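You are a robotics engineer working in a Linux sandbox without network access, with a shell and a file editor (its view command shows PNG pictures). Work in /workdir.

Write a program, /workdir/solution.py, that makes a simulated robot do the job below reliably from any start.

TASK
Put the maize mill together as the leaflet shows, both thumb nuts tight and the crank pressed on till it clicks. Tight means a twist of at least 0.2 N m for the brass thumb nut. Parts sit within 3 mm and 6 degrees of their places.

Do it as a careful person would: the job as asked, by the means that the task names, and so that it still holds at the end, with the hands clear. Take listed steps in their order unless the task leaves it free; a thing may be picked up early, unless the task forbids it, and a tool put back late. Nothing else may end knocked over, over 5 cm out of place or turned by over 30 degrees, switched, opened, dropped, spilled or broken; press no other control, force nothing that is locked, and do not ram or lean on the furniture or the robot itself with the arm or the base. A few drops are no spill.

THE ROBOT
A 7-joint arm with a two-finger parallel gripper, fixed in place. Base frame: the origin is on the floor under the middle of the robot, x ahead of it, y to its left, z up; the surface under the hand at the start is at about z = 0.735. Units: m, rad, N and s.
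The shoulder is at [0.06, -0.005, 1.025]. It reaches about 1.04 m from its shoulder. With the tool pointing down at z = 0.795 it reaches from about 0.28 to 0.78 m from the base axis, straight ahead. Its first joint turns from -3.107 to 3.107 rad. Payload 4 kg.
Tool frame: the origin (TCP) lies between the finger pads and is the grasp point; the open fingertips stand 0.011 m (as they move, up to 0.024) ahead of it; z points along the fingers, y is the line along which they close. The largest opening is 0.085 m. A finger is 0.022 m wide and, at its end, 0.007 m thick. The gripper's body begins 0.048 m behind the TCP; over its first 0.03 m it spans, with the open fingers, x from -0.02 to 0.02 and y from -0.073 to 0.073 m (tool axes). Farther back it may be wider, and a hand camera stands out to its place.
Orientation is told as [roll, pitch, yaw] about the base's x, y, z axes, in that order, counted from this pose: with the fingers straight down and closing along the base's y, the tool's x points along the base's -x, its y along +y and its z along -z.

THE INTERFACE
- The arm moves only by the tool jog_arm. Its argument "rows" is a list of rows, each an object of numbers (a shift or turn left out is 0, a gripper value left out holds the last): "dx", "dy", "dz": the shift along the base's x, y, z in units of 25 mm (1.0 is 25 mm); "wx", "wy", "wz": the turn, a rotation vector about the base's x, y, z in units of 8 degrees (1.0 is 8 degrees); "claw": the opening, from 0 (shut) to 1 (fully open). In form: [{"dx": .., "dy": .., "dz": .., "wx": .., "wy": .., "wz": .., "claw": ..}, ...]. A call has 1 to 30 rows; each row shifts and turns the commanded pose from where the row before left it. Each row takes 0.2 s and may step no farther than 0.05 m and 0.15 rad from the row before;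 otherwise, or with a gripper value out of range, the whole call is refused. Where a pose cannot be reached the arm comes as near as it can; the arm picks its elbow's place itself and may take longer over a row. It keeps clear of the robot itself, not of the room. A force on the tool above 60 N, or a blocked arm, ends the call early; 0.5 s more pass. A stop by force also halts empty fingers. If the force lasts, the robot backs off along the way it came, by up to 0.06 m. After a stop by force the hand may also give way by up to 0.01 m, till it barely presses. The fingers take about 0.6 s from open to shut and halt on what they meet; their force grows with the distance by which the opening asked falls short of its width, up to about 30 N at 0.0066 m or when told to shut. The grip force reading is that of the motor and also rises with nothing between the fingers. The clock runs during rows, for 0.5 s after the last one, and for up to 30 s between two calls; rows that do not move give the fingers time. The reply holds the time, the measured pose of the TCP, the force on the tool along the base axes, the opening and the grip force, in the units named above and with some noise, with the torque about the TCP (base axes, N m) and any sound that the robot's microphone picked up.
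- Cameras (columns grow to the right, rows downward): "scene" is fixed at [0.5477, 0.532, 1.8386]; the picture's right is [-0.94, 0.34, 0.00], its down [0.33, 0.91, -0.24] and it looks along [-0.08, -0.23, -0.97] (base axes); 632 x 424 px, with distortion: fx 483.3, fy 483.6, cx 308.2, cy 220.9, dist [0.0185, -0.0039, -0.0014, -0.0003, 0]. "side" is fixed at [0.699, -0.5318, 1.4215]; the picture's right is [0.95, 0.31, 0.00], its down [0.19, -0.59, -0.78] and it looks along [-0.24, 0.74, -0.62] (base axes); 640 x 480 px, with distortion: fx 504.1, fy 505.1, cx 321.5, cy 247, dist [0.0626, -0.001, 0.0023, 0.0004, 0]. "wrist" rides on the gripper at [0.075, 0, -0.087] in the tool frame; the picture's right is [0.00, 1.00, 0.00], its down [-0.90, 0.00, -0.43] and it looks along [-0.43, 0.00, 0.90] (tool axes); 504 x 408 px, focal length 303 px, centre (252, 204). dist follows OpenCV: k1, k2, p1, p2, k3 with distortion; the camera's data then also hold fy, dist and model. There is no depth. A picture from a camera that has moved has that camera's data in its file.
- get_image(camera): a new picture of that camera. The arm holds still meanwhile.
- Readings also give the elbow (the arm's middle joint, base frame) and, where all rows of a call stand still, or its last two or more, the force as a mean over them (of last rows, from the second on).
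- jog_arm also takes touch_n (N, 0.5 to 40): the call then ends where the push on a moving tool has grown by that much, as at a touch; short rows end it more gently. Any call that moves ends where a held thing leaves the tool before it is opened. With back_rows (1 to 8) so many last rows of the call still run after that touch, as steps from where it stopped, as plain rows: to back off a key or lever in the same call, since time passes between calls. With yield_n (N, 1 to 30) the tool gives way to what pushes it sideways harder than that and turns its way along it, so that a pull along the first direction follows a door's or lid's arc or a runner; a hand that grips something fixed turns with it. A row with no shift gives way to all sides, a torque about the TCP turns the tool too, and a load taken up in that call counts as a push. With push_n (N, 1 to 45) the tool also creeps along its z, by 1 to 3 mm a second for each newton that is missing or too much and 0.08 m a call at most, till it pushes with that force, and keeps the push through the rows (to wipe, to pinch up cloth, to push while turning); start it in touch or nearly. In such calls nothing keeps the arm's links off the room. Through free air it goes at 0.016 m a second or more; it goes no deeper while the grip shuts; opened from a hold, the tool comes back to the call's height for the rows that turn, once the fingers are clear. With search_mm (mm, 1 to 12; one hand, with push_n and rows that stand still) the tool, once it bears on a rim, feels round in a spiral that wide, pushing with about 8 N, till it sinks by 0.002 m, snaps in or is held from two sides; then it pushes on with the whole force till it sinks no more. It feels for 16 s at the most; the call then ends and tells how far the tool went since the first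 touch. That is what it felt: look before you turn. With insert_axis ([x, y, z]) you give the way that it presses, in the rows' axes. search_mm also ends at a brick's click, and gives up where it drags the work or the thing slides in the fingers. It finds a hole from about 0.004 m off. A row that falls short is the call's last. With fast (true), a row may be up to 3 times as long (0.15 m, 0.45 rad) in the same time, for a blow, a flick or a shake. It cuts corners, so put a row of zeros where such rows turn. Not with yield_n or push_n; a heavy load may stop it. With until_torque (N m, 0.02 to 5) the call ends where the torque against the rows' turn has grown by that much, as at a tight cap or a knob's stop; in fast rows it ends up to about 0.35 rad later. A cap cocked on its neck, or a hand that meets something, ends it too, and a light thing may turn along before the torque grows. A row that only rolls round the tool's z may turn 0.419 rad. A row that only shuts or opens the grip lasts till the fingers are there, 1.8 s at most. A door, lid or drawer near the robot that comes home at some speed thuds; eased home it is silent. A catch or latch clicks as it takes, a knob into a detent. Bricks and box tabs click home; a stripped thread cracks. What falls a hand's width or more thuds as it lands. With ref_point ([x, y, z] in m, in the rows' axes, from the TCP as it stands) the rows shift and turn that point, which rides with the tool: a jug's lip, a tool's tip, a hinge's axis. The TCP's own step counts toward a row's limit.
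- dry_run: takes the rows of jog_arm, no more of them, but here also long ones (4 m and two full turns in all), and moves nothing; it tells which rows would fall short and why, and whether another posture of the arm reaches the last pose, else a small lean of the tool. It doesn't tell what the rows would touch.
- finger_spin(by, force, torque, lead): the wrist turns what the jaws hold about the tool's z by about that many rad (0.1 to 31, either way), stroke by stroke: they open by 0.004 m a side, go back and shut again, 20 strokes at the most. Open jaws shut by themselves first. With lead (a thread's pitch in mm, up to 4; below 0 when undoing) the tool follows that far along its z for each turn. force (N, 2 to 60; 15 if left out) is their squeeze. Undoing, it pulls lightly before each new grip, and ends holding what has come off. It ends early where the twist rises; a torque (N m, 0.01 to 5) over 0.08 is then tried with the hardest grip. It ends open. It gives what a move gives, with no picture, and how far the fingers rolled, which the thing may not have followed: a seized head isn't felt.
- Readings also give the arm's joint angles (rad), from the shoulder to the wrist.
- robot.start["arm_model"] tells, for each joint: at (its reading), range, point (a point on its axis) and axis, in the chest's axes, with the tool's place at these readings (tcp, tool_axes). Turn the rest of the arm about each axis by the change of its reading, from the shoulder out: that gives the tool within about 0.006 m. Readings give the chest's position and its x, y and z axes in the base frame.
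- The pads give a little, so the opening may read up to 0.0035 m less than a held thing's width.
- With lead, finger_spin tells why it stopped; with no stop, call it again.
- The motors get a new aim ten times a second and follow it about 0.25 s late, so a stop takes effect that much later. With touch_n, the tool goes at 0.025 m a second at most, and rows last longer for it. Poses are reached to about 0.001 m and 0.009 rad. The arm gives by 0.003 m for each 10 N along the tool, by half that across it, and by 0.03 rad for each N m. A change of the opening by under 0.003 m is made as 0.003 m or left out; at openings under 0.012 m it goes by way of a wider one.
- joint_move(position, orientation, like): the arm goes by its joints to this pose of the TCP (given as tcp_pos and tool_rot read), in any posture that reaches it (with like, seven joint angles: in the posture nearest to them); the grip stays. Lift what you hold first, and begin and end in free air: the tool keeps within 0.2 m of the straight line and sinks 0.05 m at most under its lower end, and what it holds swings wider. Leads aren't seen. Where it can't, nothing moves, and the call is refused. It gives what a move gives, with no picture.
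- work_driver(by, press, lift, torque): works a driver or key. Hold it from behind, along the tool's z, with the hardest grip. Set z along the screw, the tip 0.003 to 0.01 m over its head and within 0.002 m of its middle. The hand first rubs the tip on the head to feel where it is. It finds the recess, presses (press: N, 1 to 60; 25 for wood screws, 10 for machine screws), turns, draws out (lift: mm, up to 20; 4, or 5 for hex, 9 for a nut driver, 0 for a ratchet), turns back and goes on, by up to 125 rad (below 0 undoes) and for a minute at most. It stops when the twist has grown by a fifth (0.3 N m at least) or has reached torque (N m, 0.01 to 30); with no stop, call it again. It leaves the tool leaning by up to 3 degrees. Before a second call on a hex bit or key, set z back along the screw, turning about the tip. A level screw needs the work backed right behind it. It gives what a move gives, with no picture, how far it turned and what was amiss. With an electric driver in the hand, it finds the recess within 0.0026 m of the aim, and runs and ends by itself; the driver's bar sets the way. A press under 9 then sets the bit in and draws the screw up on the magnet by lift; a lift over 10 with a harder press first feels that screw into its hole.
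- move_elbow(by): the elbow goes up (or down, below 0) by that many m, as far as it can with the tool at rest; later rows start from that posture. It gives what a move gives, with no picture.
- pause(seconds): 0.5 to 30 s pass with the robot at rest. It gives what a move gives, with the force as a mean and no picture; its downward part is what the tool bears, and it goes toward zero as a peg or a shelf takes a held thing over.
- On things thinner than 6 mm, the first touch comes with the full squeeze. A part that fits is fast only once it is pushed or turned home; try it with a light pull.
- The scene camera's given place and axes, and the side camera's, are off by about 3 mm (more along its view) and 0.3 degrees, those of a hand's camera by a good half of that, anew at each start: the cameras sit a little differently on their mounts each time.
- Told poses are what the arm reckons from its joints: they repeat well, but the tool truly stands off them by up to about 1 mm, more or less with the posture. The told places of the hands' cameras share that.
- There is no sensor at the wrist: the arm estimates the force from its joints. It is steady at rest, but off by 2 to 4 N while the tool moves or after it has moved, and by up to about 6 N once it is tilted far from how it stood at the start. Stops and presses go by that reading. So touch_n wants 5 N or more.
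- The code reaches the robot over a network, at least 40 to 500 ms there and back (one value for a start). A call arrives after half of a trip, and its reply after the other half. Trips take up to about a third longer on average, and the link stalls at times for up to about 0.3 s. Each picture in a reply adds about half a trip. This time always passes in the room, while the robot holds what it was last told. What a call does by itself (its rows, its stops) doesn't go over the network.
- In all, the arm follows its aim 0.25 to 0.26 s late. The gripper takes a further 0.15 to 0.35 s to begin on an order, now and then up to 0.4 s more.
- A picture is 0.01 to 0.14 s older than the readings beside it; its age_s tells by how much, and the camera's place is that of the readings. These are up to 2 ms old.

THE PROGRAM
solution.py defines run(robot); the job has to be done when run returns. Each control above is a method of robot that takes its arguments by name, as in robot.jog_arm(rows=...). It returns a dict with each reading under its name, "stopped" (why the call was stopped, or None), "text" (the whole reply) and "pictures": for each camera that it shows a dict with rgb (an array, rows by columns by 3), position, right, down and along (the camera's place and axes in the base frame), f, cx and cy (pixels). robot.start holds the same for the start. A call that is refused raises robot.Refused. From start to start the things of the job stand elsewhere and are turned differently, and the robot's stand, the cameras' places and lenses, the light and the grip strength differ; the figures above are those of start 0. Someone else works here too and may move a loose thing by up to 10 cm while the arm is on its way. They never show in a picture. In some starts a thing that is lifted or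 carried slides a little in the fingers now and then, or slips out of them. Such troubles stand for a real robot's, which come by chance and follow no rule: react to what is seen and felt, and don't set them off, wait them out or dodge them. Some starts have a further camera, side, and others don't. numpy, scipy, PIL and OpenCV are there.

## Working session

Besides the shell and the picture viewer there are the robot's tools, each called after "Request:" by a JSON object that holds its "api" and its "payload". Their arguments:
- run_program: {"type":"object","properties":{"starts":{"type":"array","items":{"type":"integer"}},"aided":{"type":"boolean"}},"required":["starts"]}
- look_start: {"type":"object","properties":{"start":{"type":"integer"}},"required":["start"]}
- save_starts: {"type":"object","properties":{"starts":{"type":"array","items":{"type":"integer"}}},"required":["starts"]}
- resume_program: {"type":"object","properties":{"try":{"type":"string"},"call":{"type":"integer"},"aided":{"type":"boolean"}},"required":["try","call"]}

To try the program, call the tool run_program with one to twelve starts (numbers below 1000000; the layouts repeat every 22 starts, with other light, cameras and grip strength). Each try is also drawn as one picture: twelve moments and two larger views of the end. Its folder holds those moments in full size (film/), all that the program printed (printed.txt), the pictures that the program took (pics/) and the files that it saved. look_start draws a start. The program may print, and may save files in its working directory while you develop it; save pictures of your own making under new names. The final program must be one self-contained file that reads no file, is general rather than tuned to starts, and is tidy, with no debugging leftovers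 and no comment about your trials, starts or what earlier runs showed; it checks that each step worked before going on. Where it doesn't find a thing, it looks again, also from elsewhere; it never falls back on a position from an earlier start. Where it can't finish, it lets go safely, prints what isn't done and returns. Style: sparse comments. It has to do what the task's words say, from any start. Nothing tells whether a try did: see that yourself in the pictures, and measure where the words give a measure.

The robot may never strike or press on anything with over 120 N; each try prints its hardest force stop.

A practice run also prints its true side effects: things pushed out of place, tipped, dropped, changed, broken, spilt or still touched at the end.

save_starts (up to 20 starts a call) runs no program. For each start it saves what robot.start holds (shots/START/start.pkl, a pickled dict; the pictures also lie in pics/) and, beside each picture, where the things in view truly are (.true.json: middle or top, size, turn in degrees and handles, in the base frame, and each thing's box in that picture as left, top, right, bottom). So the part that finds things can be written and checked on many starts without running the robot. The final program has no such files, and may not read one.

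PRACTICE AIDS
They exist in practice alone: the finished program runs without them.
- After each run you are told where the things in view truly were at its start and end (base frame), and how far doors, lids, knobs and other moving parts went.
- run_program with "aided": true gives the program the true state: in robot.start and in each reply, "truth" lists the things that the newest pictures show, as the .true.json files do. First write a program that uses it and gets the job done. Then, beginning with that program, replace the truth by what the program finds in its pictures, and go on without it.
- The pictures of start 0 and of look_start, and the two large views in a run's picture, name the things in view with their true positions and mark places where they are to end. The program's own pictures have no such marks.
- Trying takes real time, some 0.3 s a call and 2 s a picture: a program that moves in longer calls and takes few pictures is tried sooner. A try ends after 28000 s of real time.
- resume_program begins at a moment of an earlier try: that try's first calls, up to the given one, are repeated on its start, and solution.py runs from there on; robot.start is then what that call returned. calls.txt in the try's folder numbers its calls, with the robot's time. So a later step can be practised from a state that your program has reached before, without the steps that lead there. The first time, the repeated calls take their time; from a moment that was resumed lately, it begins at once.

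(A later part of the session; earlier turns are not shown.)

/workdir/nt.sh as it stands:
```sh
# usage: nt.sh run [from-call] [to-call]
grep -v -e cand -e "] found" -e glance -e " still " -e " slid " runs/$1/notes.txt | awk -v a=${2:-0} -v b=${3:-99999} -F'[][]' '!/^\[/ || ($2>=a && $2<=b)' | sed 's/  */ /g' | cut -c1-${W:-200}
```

```bash
cd /workdir && cat runs/01[23]*/notes.txt | grep SEATED | sed 's/[][]/ /g' | awk '{k=$3; if ($4=="pillar") {k=$3; for(i=4;i<NF;i++) $i=$(i+1)}; lat=sqrt($5*$5+$6*$6); rot=sqrt($8*$8+$9*$9+$10*$10); n[k]++; if(!(k in s)||$4<s[k])s[k]=$4; if(lat>L[k])L[k]=lat; if($7>H[k])H[k]=$7; if(rot>R[k])R[k]=rot; if (lat>1.9||$7>1.5||rot>3.5||$4<0.45) print "   ",$0} END{for(k in n) print k,n[k],"minscore",s[k],"lat",L[k],"z",H[k],"rot",R[k]}' | sed 's/  */ /g'
```

```text
 489 SEATED long 0.20 -0.15 -1.64 -0.34 -2.01 -0.04 -0.51 -0.51
 627 SEATED long 0.58 1.75 -1. -1.79 0.67 -0.05 -0.08 -0.08
 287 SEATED spindle 0.26 -0.53 -0.21 -1.78 -0.25 1.3 0. 
 711 SEATED nut 0.70 -2.94 0.17 0.77 0.55 0.93 -0.02 
 749 SEATED nut 0.65 -0.81 0.08 7.79 0.37 -0.09 -0.01 
 778 SEATED nut 0.66 -0.46 0.54 7.02 0.02 0.91 0.02 
 810 SEATED nut 0.72 -0.91 -0.2 6.93 -0.3 -0.2 0.02 
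 839 SEATED nut 0.73 -1.05 -0.38 7.14 -0.62 -0.03 0. 
 532 SEATED nut 0.62 -1.95 -0.61 0.9 -1.32 0.42 0.04 
 609 SEATED nut 0.65 -1.97 0.38 1.03 -0.24 1.11 0.02 
 657 SEATED nut 0.69 -2.17 0.62 -0.05 0.05 1.1 -0.02 
 850 SEATED nut 0.68 -2.05 0.03 0.68 1.55 0.18 -0.02 
 583 SEATED nut 0.64 -2.18 -0.91 0.65 -1.31 -0.24 -0. 
 328 SEATED ring 0.70 0.08 0.84 -0.16 -0.48 -1. -3.57 
spindle 14 minscore 0.26 lat 1.08245 z 1.34 rot 1.32382
nut 27 minscore 0.56 lat 2.94491 z 7.79 rot 1.67374
hopper 13 minscore 0.61 lat 1.76638 z 0.21 rot 0.72118
ring 14 minscore 0.59 lat 1.34347 z 0.45 rot 3.73836
long 26 minscore 0.20 lat 2.01556 z 1.2 rot 2.07408
short 28 minscore 0.65 lat 0.986813 z 0.58 rot 0.576368
bridge 11 minscore 0.67 lat 0.771038 z rot 1.52843
cone 13 minscore 0.54 lat 1.32382 z 0.33 rot 0.835464
chamber 14 minscore 0.62 lat 1.24964 z 0.63 rot 0.561872
cup 14 minscore 0.71 lat 0.94 z 0.79 rot 0.998048
```

```bash
cd /workdir && W=150 sh nt.sh 013_start73 280 520 | grep -v -e stock -e settled; echo; W=150 sh nt.sh 013_start65 870 1030 | grep -v -e stock -e settled
```

```text
[282] #92 measure cone 0.71 [0.74 0.73] 310 moved [ 0.86 0.06 0.37 -0.01 -0.06 -0.04]
[287] #93 measure cone 0.72 [0.72 0.73 0.76] 465 moved [ 0.06 0.19 -0.08 -0. -0.02 -0.03]
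[293] gripped cone 22.30 21.00 37.90 [ 2.26 2.73 -0.32]
[295] #96 hold cone 0.67 [0.71] 150 moved [ 0.21 0.1 0.01 -0.04 0.03 0.17]
[297] SOUND ['heard: thud']
[297] halted stopped in row 20: the held thing left the tool; t [2.2 1.4 0.2] [ 0.75 0.47 -0.46 1.81 -0.14 0.78 0.66] [-90.67 42.29 -53.99]
[297] TROUBLE the cone slipped out of the fingers
[322] PLAN cone 0 False 8.24 lean 33.35 from [0.17 0.44 0.76] 93.35 to [0.56 0.04 0.74] 0.00
[327] #106 measure cone 0.61 [0.63 0.71] 234 moved [ 1.11 -0.31 0.57 0.15 9.15 -0.88]
[331] #107 measure cone 0.60 [0.63 0.69 0.65] 338 moved [ 0.01 0.05 0.33 0.3 0.02 -0.05]
[333] gripped cone 21.10 21.00 37.60 [ 2.4 0.08 -0.93]
[335] #110 hold cone 0.62 [0.68] 100 moved [ 0.19 0.09 0.01 -0.01 0.02 0.05]
[336] halted stopped in row 7: the held thing left the tool; th [ 3.6 1.6 -1.3] [ 0.42 0.67 -0.46 2.43 0.65 -0.31 -0.28] [-209.68 216.03 -42.72]
[336] TROUBLE the cone slipped out of the fingers
[362] PLAN cone 0 False 11.58 lean 36.68 from [0.18 0.41 0.76] 93.81 to [0.56 0.04 0.74] 0.00
[367] #120 measure cone 0.66 [0.69 0.68] 205 moved [ 0.65 -0.38 0.05 4.39 8.96 -0.36]
[367] PLAN cone 0 False 5.29 lean 8.01 from [0.18 0.41 0.76] 96.99 to [0.05 0.54 0.76] 97.00
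[372] #121 measure cone 0.59 [0.71 0.6 ] 273 moved [-0.33 0.3 -0.88 -2. 9.06 1.06]
[377] #122 measure cone 0.58 [0.71 0.61 0.59] 408 moved [ 0.15 0.04 0.14 0.11 -0.01 -0.1 ]
[379] gripped cone 21.10 21.00 37.60 [2.28 1.75 0.29]
[381] #125 hold cone 0.44 [0.47] 134 moved [ 0.1 -0.04 -0.11 -0.01 0.01 -0.13]
[382] halted stopped in row 6: the held thing left the tool; th [-0.1 -0.4 1.2] [ 1.01 1.02 -0.95 1.52 0.81 1.22 -0.58] [ 43.36 -34.15 -2.38]
[382] TROUBLE the cone slipped out of the fingers
[408] PLAN cone 0 False 5.30 lean 8.12 from [0.14 0.44 0.76] 96.89 to [0.05 0.54 0.76] 97.00
[413] #135 measure cone 0.61 [0.72 0.62] 275 moved [ 0.52 0.08 -0.39 -3.02 12.84 -0.02]
[418] #136 measure cone 0.58 [0.7 0.62 0.57] 408 moved [-0.03 -0.03 -0.39 0.11 -0.04 0.1 ]
[421] gripped cone 21.10 21.00 38.00 [0.74 0.08 1.94]
[423] #139 hold cone 0.45 [0.49] 134 moved [ 0.16 0.19 -0.01 -0.02 0.02 0.08]
[425] #142 hold cone 0.46 [0.5] 134 moved [ 0.16 -0.01 -0.08 -0. 0.02 -0.05]
[427] #145 hold cone 0.47 [0.5] 134 moved [ 0.01 -0.02 -0.09 -0.01 0.01 -0.07]
[429] halted stopped in row 7: the force on the tool changed by [0.9 1.2 2.5] [ 1.14 1.08 -0.9 1.43 0.82 1.19 -0.58] [ 0.24 -0.66 8.75]
[429] sink 8.74 False 17.05 [0.9 1.2 2.5] [-0.18 0.08 -0.35] 21.10
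[431] PLAN cone 0 False 8.62 lean 37.00 from [0.05 0.52 0.76] 97.00 to [0.56 0.04 0.74] 0.00
[436] #146 measure cone 0.64 [0.66 0.66] 267 moved [ 0.49 0.36 0.73 0.13 -8.04 -1.9 ]
[440] #147 measure cone 0.62 [0.65 0.66 0.59] 372 moved [-0.04 0.21 -0.04 0.02 -0.01 0.28]
[443] gripped cone 21.10 21.00 37.70 [ 3.74 0.81 -0.62]
[445] #150 hold cone 0.56 [0.61] 100 moved [ 0.19 0.05 -0.06 -0.01 0.02 0.08]
[446] halted stopped in row 13: the held thing left the tool; t [ 4.3 1.5 -2.5] [-0.2 0.97 -1.13 2.41 1.77 0.31 -1.95] [-304.28 285.2 -18.09]
[446] TROUBLE the cone slipped out of the fingers
[472] PLAN cone 0 False 11.02 lean 36.32 from [0.21 0.36 0.76] 93.39 to [0.05 0.52 0.74] 0.00
[478] #160 measure cone 0.66 [0.75 0.71] 310 moved [ 0.63 -0.51 0.17 0.88 -0.8 -1.25]
[478] PLAN cone 0 False 5.25 lean 10.43 from [0.21 0.36 0.76] 94.57 to [0.05 0.54 0.76] 97.00
[484] #161 measure cone 0.59 [0.66 0.65] 274 moved [ 0.13 0.56 -0.07 -0.44 0.34 0.23]
[489] #162 measure cone 0.57 [0.65 0.66 0.58] 408 moved [ 0.03 0.07 0.09 -0.03 0.04 0.14]
[493] gripped cone 21.10 21.00 38.10 [1.11 0.39 1.09]
[495] #165 hold cone 0.45 [0.48] 134 moved [ 0.2 0.05 0.02 -0.01 0.04 0. ]
[497] SLID cone 1 21.10
[497] #168 hold cone 0.50 [0.53] 134 moved [ 0.97 -0.15 1.36 -0.12 -2.51 -0.47]
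[499] #171 hold cone 0.48 [0.52] 134 moved [ 0.01 -0.01 0. -0.01 -0.01 -0.09]
[501] halted stopped in row 7: the force on the tool changed by [0. 2.6 2.1] [ 1.06 1.15 -1.09 1.49 1. 1.24 -0.73] [ 2.14 -2.63 7.96]
[501] sink 8.74 False 17.49 [0. 2.6 2.1] [-0.54 -0.07 0.03] 21.10
[503] PLAN cone 0 False 8.62 lean 37.00 from [0.05 0.52 0.76] 97.00 to [0.56 0.04 0.74] 0.00
[508] #172 measure cone 0.63 [0.65 0.65] 268 moved [ 0.34 -0.99 0.7 -0.05 -0. -1.04]
[512] #173 measure cone 0.62 [0.65 0.64 0.6 ] 370 moved [ 0.02 0.26 -0.02 0.01 -0.03 -0.03]
[516] gripped cone 21.10 21.00 37.80 [ 1.57 2.25 -0.29]
[518] #176 hold cone 0.54 [0.6] 100 moved [ 0.21 0.02 -0.05 -0. 0.02 0.03]
[520] #179 hold cone 0.61 [0.67] 100 moved [ 0.2 -0.08 0. 0.01 0.01 -0.1 ]

[870] #296 hold crank 0.67 [0.72] 158 moved [ 0.01 -0.04 -0.19 -0.09 0.02 0.05]
[872] halted stopped in row 9: the force on the tool changed by [-2. 4. 2.4] [ 1.02 1.05 0.36 1.42 0.53 1. -2.19] [2.58 0.25 9.1 ]
[872] sink -6.00 False 1.95 [-2. 4. 2.4] [-0.04 -0.23 -0.17] 22.70
[874] PLAN crank 0 True 5.97 lean 0.00 from [0.53 0.19 0.76] 0.00 to [0.35 0.44 0.95] 0.00
[879] #297 measure crank 0.73 [0.7 0.79] 464 moved [-0.15 0.66 0.61 0.08 -0.03 -0.3 ]
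[883] #298 measure crank 0.69 [0.7 0.78 0.59] 643 moved [ 0.09 -0.02 -0.11 -0.08 -0.11 -0.02]
[887] gripped crank 25.60 25.60 34.60 [0.03 0.84 1.52]
[889] SLID crank 1 25.60
[889] #301 hold crank 0.65 [0.69] 150 moved [ 0.31 0.56 0.3 -0.99 0.06 0.25]
[894] #302 mill foot 0.33 [0.29 0.42] 137 moved [ 0.4 0.86 0.04 0.03 -0.04 -0.38]
[894] TROUBLE the mill has moved
[918] halted stopped in row 23: the force on the tool changed b [-1.2 1.5 1.6] [-0.15 0.83 -0.45 1.7 0.48 0.74 0.51] [-0.45 -1.56 11.44]
[918] sink -10.00 False 0.45 [-1.2 1.5 1.6] [-0.15 -0.21 -0.04] 25.60
[920] PLAN crank 0 True 5.96 lean 0.00 from [0.56 0.1 0.76] 0.00 to [0.35 0.44 0.95] 0.00
[926] #304 measure crank 0.73 [0.74 0.75] 464 moved [-0.93 -1.45 0.45 -0. 0.08 0.08]
[930] #305 measure crank 0.71 [0.74 0.75 0.67] 643 moved [-0.02 0.05 0.09 0.07 0.13 0.03]
[934] gripped crank 25.60 25.60 35.10 [-1.45 1.29 0.97]
[936] #308 hold crank 0.58 [0.62] 159 moved [ 0.25 -0.23 -0. 0.19 0. -0.08]
[938] halted stopped in row 7: the held thing left the tool; th [-0.8 0. 0.7] [ 0.06 0.65 -0.48 1.74 0.38 0.86 0.26] [ 163.25 -312.23 -167.72]
[938] TROUBLE the crank slipped out of the fingers
[962] PLAN crank 0 True 5.72 lean 0.00 from [0.52 0.14 0.77] 0.00 to [0.35 0.44 0.95] 0.00
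[968] #311 measure crank 0.68 [0.64 0.76] 464 moved [ 0.24 0.29 -0.06 0.03 0.02 -0.1 ]
[973] #312 measure crank 0.67 [0.65 0.74 0.65] 643 moved [ 0.12 -0.03 -0.02 -0.1 -0.1 0.03]
[975] gripped crank 25.60 25.60 34.80 [-1.63 1.25 0.38]
[977] SLID crank 1 25.60
[977] #315 hold crank 0.64 [0.68] 151 moved [ 0.4 0.67 0.13 -1.05 0.32 -0.32]
[979] halted stopped in row 8: the held thing left the tool; th [-0.7 1.5 1.1] [ 0.31 0.55 -0.35 1.78 0.23 0.85 -0.02] [ 110.14 -243.73 -147.74]
[979] TROUBLE the crank slipped out of the fingers
[1003] PLAN crank 0 True 5.75 lean 0.01 from [0.45 0.19 0.77] 0.01 to [0.35 0.44 0.95] 0.00
[1008] #318 measure crank 0.74 [0.71 0.79] 466 moved [ 0.26 0.38 -0.34 -0. 0.02 0.1 ]
[1013] #319 measure crank 0.69 [0.7 0.79 0.58] 645 moved [ 0.09 0.1 -0.09 0.07 0.01 0.01]
[1016] gripped crank 25.60 25.60 34.70 [-1.54 0.75 0.71]
[1018] SLID crank 1 25.60
[1018] #322 hold crank 0.62 [0.66] 152 moved [ 0.49 0.62 0.27 -1.01 0.11 -0.28]
[1023] #323 mill foot 0.35 [0.32 0.44] 132 moved [ 0.67 -0.78 0.01 0.01 -0.01 0.85]
[1023] TROUBLE the mill has moved
```

```bash
cd /workdir && W=150 sh nt.sh 013_start58 205 226 | grep -v -e stock -e settled; echo; awk -F'[][]' '$2>=280 && $2<=470' runs/013_start58/notes.txt | grep -v -e stock -e settled -e " still " -e " slid " | sed 's/  */ /g' | cut -c1-140 | awk '!/cand/ || $6>0.33'; echo;  W=150 sh nt.sh 013_start58 900 935 | grep -v -e stock -e settled
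```

```text
[208] gripped chamber 60.10 60.00 33.10 [ 0.31 -0.86 0.67]
[210] #74 hold chamber 0.57 [0.58] 545 moved [-0.62 -0.07 -0.18 -0.02 0.04 0.04]
[215] #75 mill foot 0.67 [0.64 0.71] 973 moved [ 1.5 -1.01 -0.12 0.03 -0.1 0.01]
[217] #78 hold chamber 0.62 [0.63 0.62 0.6 ] 1626 moved [-0.22 0.12 0. -0.03 -0.03 -0.19]
[219] #81 hold chamber 0.59 [0.6 0.6] 1086 moved [ 0.01 -0.04 -0. -0. 0.01 -0. ]
[219] #82 mill foot 0.70 [0.67 0.73 0.71 0.7 ] 1629 moved [ 0.07 0.08 0.05 -0.05 -0.03 -0.03]
[222] sink 177.00 True 175.75 [-0.6 2. -0.8] [ 0.09 -0.08 0.07] 60.10
[223] halted stopped in row 23: the force on the tool changed b [ 2.2 0.9 -0.5] [-1.28 0.85 -0.41 1.26 0.34 1.1 -0. ] [-0.25 -0.32 0.97]
[223] sink 84.00 False 85.95 [ 2.2 0.9 -0.5] [ 0.08 0.23 -0.07] 60.10
[224] SLID chamber 1 60.10
[224] #85 hold chamber 0.60 [0.61] 551 moved [-0.66 0.01 0.17 0.04 -4.41 -0.28]
[225] jog_arm {'push_n': 10, 'search_mm': 4, 'insert_axis': [0, 0, -1]} [0.22 1.94 5.08] 60.10 ['ft_torque: [-0.18, -0.14, -0.12]', 'grasp_force: 32.6
[225] searched 79.36
[226] halted stopped in row 6: the force on the tool changed by [-0.1 1.1 -2.3] [-1.28 0.84 -0.39 1.3 0.33 1.04 -0.03] [0. 0. 8.36]
[226] sink 71.00 False 79.36 [-0.1 1.1 -2.3] [-0.18 -0.14 -0.05] 60.10

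[283] #104 measure spindle 0.78 [0.78 0.82] 382 moved [ 0.07 0.82 -0.06 -0.09 -0.02 -0.03]
[288] #105 measure spindle 0.80 [0.78 0.82 0.84] 570 moved [ 0. 0.08 0.25 0.02 0.01 -0.01]
[290] gripped spindle 9.70 10.00 33.20 [-0.69 0.08 1.13]
[292] #108 hold spindle 0.69 [0.74] 143 moved [-0.35 0.12 -0.05 -0.05 -0.07 -0. ]
[294] halted stopped in row 7: the held thing left the tool; th [ 0.6 -0.5 0.6] [-1.71 0.75 -0.21 1.15 0.15 1.25 -0.18] [-338.03 -95.97 -65.
[294] TROUBLE the spindle slipped out of the fingers
[319] cand spindle 92 0.43 0.40 1 [ 41.16 -545.68 751.01] 91.91
[319] cand spindle 92 0.37 0.39 1 [ 271.43 -759.02 742.34] 92.01
[343] cand spindle 92 0.36 0.35 1 [ 266.94 -758.91 742.5 ] 91.99
[343] cand spindle 92 0.34 0.35 1 [ 294.78 -758.83 742.69] 92.00
[343] TROUBLE no spindle is to be seen
[366] cand spindle 92 0.43 0.39 1 [ 41.34 -545.71 750.78] 91.90
[366] cand spindle 92 0.37 0.38 1 [ 270.73 -759.04 742.36] 92.01
[390] cand spindle 92 0.45 0.35 1 [ 41.21 -545.08 750.28] 92.00
[390] cand spindle 92 0.36 0.34 1 [ 266.26 -758.97 742.48] 91.98
[390] cand spindle 92 0.33 0.34 1 [ 294.68 -758.9 742.68] 92.00
[390] TROUBLE no spindle is to be seen
[413] cand spindle 92 0.37 0.34 1 [ 32.64 -558.94 751.11] 92.01
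[413] cand spindle 92 0.36 0.37 1 [ 270.61 -758.74 742.52] 92.01
[437] cand spindle 92 0.45 0.37 1 [ 40.96 -545.04 749.94] 92.00
[437] cand spindle 92 0.34 0.35 1 [ 230.8 -754.1 742.81] 92.00
[437] found spindle 0.40 [ 0.04 -0.55 0.75] 92.00
[442] #169 measure spindle 0.41 [0.45 0.39] 351 moved [-0.59 0.54 0.58 -0. 0. 1.1 ]
[442] TROUBLE the spindle cannot be gripped
[465] cand spindle 92 0.37 0.35 1 [ 32.28 -559.5 751.19] 92.01
[465] cand spindle 92 0.36 0.37 1 [ 271.28 -758.89 742.34] 92.01

[906] #338 mill foot 0.63 [0.57 0.69 0.61] 504 moved [ 0.16 -0.29 0.24 0.04 0.01 -0.36]
[906] #339 seat nut 0.63 [0.66 0.62 0.7 ] 271 moved [ 0.23 0.14 0.22 -0.09 -0.46 0. ]
[906] SEATED nut 0.63 [ 0.16 -0.22 0.22] [-0.47 0.06 0. ]
[907] STEP 12 clock 2073.10 cpu 175.29
[911] #340 measure nut 0.54 [0.58 0.65] 185 moved [ 0.72 -0.19 2.18 -7.39 -0.62 0.54]
[911] TROUBLE the nut cannot be gripped
[934] PLAN nut 1 False 9.88 lean 16.96 from [-0. -0.67 0.75] 45.18 to [-0.02 -0.5 0.74] 0.00
```

```bash
cd /workdir && awk -F'[][]' '$2>=465 && $2<=560' runs/013_start58/notes.txt | grep -v -e stock -e settled -e " still " -e " slid " | sed 's/  */ /g' | cut -c1-150 | awk '!/cand/ || $6>0.33' | head -40; python show.py 013_start58 169 169:0f p280 p292 p300 p302 p317 p319
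```

```text
[465] cand spindle 92 0.37 0.35 1 [ 32.28 -559.5 751.19] 92.01
[465] cand spindle 92 0.36 0.37 1 [ 271.28 -758.89 742.34] 92.01
[489] cand spindle 92 0.45 0.44 1 [ 42.54 -544.58 750.65] 92.12
[489] cand spindle 92 0.36 0.34 1 [ 257.6 -758.87 742.33] 91.99
[489] cand spindle 92 0.34 0.34 1 [ 285.37 -758.75 742.62] 92.00
[489] found spindle 0.47 [ 0.04 -0.54 0.75] 92.12
[489] PLAN spindle 0 False 8.14 lean 13.26 from [ 0.04 -0.54 0.75] 92.12 to [ 0.24 -0.39 0.75] 92.00
[495] #190 measure spindle 0.48 [0.45 0.53] 410 moved [-0.01 1.23 -0.41 23.91 18.3 -1.04]
[500] #191 measure spindle 0.45 [0.44 0.52 0.4 ] 610 moved [ 0.11 0.3 0.07 0.03 -0.02 -0.18]
[503] gripped spindle 10.10 10.00 32.60 [-0.69 -1.59 1.44]
[505] #194 hold spindle 0.44 [0.47] 168 moved [-0.18 0.27 -0.06 -0.04 -0. 0.04]
[508] #197 hold spindle 0.40 [0.42] 170 moved [ 0.09 -0.01 0.04 -0. -0.03 -0.02]
[510] #200 hold spindle 0.38 [0.4] 168 moved [ 0.07 -0.15 -0.01 -0. -0.02 -0.11]
[512] halted stopped in row 8: the force on the tool changed by [-0.3 -1.1 2.6] [-1.51 0.81 -0.59 1.87 0.7 0.9 0.04] [-0.51 -0.96 5.02]
[512] sink 3.54 False 9.75 [-0.3 -1.1 2.6] [ 0.05 -0.04 -0.13] 10.10
[514] PLAN spindle 0 False 9.61 lean 32.00 from [ 0.18 -0.36 0.75] 92.00 to [-0.07 -0.62 0.74] 0.04
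[520] #201 measure spindle 0.60 [0.69 0.55] 397 moved [-0.78 2.4 -0.21 -5.73 2.92 0.04]
[525] #202 measure spindle 0.59 [0.69 0.55 0.55] 586 moved [ 0.03 0.14 -0.2 0.01 0.03 0.05]
[531] gripped spindle 10.10 10.00 32.70 [-2.04 -2. 0.55]
[533] #205 hold spindle 0.49 [0.52] 136 moved [-0.02 0.21 0.05 -0.02 0.04 -0.19]
[535] #208 hold spindle 0.53 [0.57] 138 moved [-0.15 -0.38 0.06 0.04 0.07 0.26]
[537] #211 hold spindle 0.55 [0.59] 137 moved [ 0.03 -0.04 0.11 0. 0.06 0.02]
[539] halted stopped in row 9: the force on the tool changed by [-0.6 1.7 1.3] [-0.94 1.37 0.98 1.06 0.07 1.16 -1.8 ] [-1.88 0.93 7.76]
[539] sink -5.56 False 2.42 [-0.6 1.7 1.3] [-0.13 -0.09 0.07] 10.10
[541] PLAN spindle 0 True 4.51 lean 0.04 from [-0.07 -0.62 0.81] 0.04 to [ 0.34 -0.51 0.82] 0.00
[547] #212 measure spindle 0.78 [0.76 0.83] 382 moved [ 0.5 0.26 0.11 -0.07 -0.04 -0.02]
[552] #213 measure spindle 0.80 [0.77 0.83 0.84] 574 moved [-0.04 0.04 0.18 -0. 0.01 0.14]
[555] gripped spindle 9.70 10.00 33.40 [-1.5 -1.13 -0.77]
[557] #216 hold spindle 0.69 [0.74] 143 moved [-0.23 -0.21 -0. 0.07 -0.06 0. ]
```

View /workdir/v/a.png

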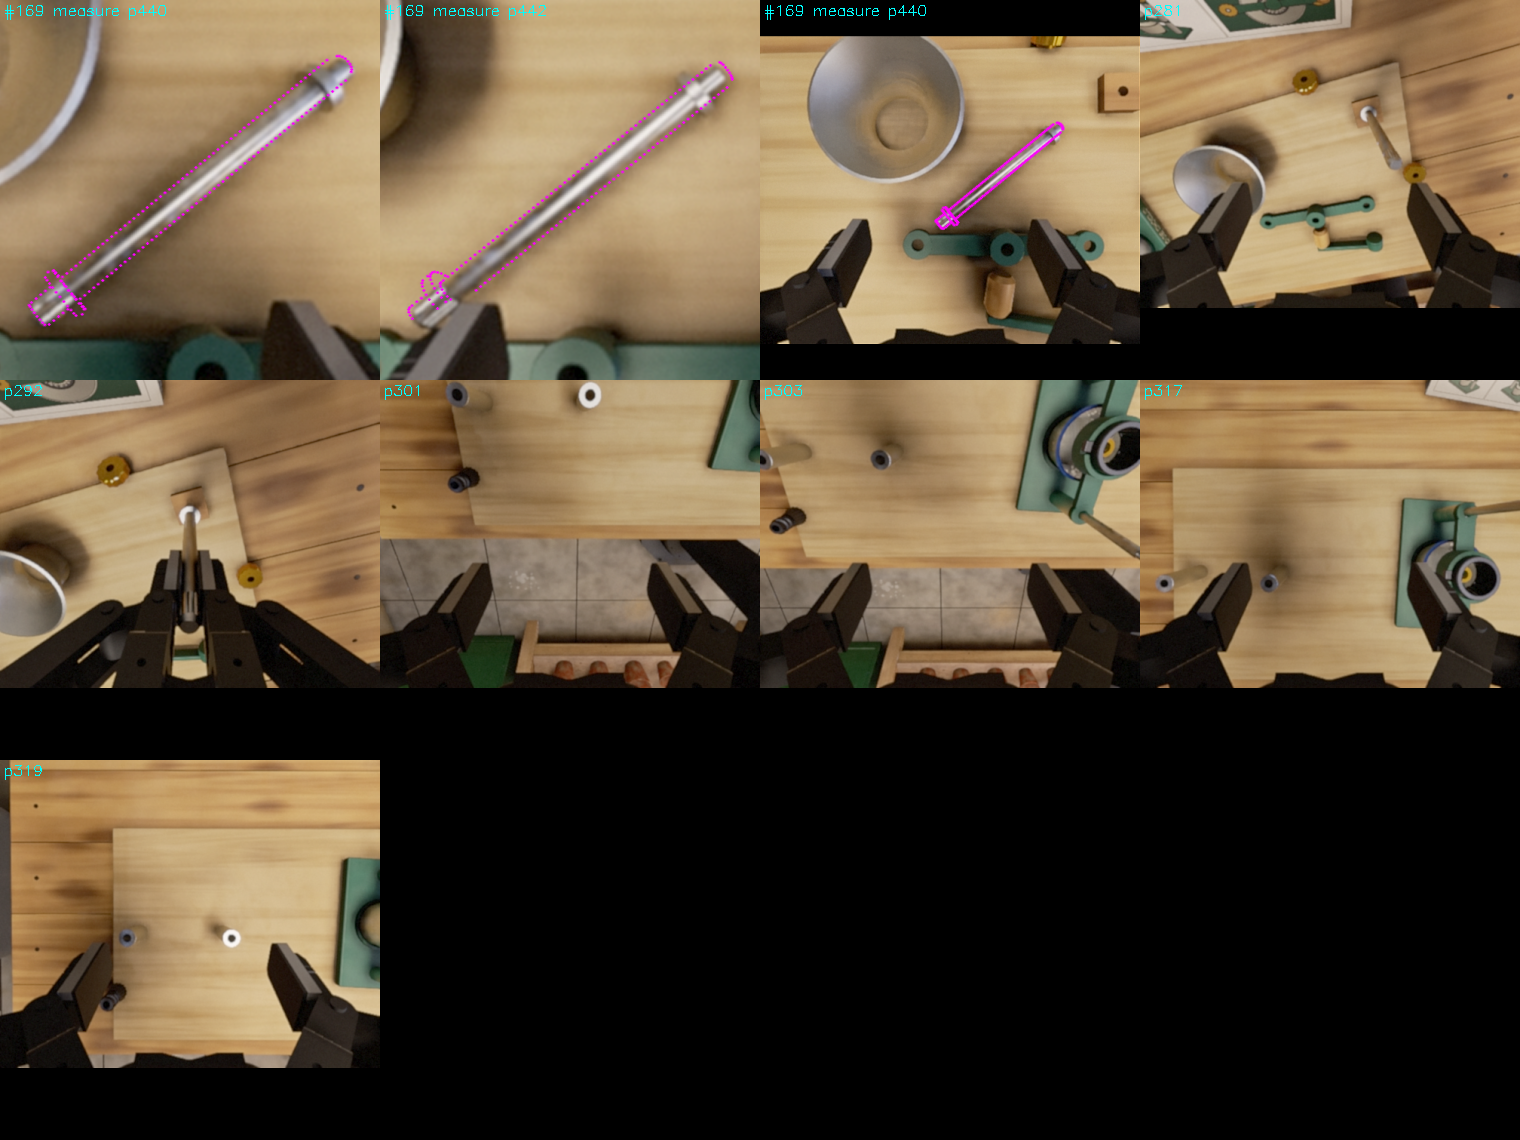

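```bash
cd /workdir && for r in runs/0{09,10,12,13}*; do awk -v r=$(basename $r) '/TROUBLE.*slipped/{s=$0} /PLAN|GIVEN/{if(s){print r, s, "->", $0; s=""}}' $r/notes.txt; done | sed -E 's/TROUBLE the //; s/slipped out of the fingers//; s/PLAN.*from//; s/ to \[.*//; s/  +/ /g'; cat runs/01[23]*/notes.txt | grep "mill foot" | sed -E 's/.*mill foot ([0-9.]+) \[.*\] ([0-9]+) moved.*/\1 \2/' | awk '$1<0.55{printf "%s/%s ", $1,$2}'; echo;  cat runs/01[23]*/notes.txt | grep -E "mill (spindle|ring|chamber)" | sed -E 's/.*mill ([a-z]+) ([0-9.]+) \[.*\] ([0-9]+) moved(.*)/\1 \2 \3 \4/' | awk '$2<0.55'
```

```text
010_start50 [173] chamber -> [199] [0.72 0.31 0.76] 5.68
010_start50 [349] cone -> [374] [0.4 0.27 0.77] 0.00
010_start50 [624] nut -> [649] [0.45 0.26 0.75] 0.00
010_start51 [460] bridge -> [486] [0.57 0.16 0.76] 0.00
010_start53 [121] short pillar -> [146] [0.46 0.59 0.78] 0.00
012_start68 [439] hopper -> [464] [0.46 0.26 0.77] 0.17
012_start68 [521] long pillar -> [546] [0.18 0.56 0.79] 0.09
013_start58 [294] spindle -> [489] [ 0.04 -0.54 0.75] 92.12
013_start58 [770] bridge -> [795] [ 0.04 -0.48 0.77] 0.17
013_start61 [307] cone -> [332] [0.57 0.2 0.76] 96.91
013_start61 [479] long pillar -> [504] [0.59 0.3 0.78] 0.06
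013_start64 [170] chamber -> [196] [0.22 0.79 0.76] 15.92
013_start65 [418] long pillar -> [444] [0.27 0.58 0.79] 0.08
013_start65 [460] long pillar -> [485] [0.22 0.59 0.75] 89.99
013_start65 [625] nut -> [649] [0.47 0.24 0.75] 8.07
013_start65 [664] nut -> [712] [0.37 0.33 0.75] 0.02
013_start65 [938] crank -> [962] [0.52 0.14 0.77] 0.00
013_start65 [979] crank -> [1003] [0.45 0.19 0.77] 0.01
013_start66 [122] short pillar -> [147] [0.14 0.61 0.77] 0.04
013_start66 [443] long pillar -> [468] [0.25 0.45 0.79] 0.11
013_start73 [297] cone -> [322] [0.17 0.44 0.76] 93.35
013_start73 [336] cone -> [362] [0.18 0.41 0.76] 93.81
013_start73 [382] cone -> [408] [0.14 0.44 0.76] 96.89
013_start73 [446] cone -> [472] [0.21 0.36 0.76] 93.39
0.49/2337 0.52/637 0.46/1576 0.49/2363 0.50/621 0.46/2283 0.47/2356 0.52/2372 0.54/1575 0.51/2330 0.49/2357 0.53/638 0.54/618 0.51/156 0.53/2380 0.51/2403 0.52/610 0.53/1579 0.33/137 0.35/132 0.43/139 0.54/2388 0.52/2414 0.48/2384 0.51/2361 0.54/598 0.52/2440 0.54/406 
spindle 0.54 145  [-0.13 -0.17  0.2   0.09  0.18 -0.  ]
```

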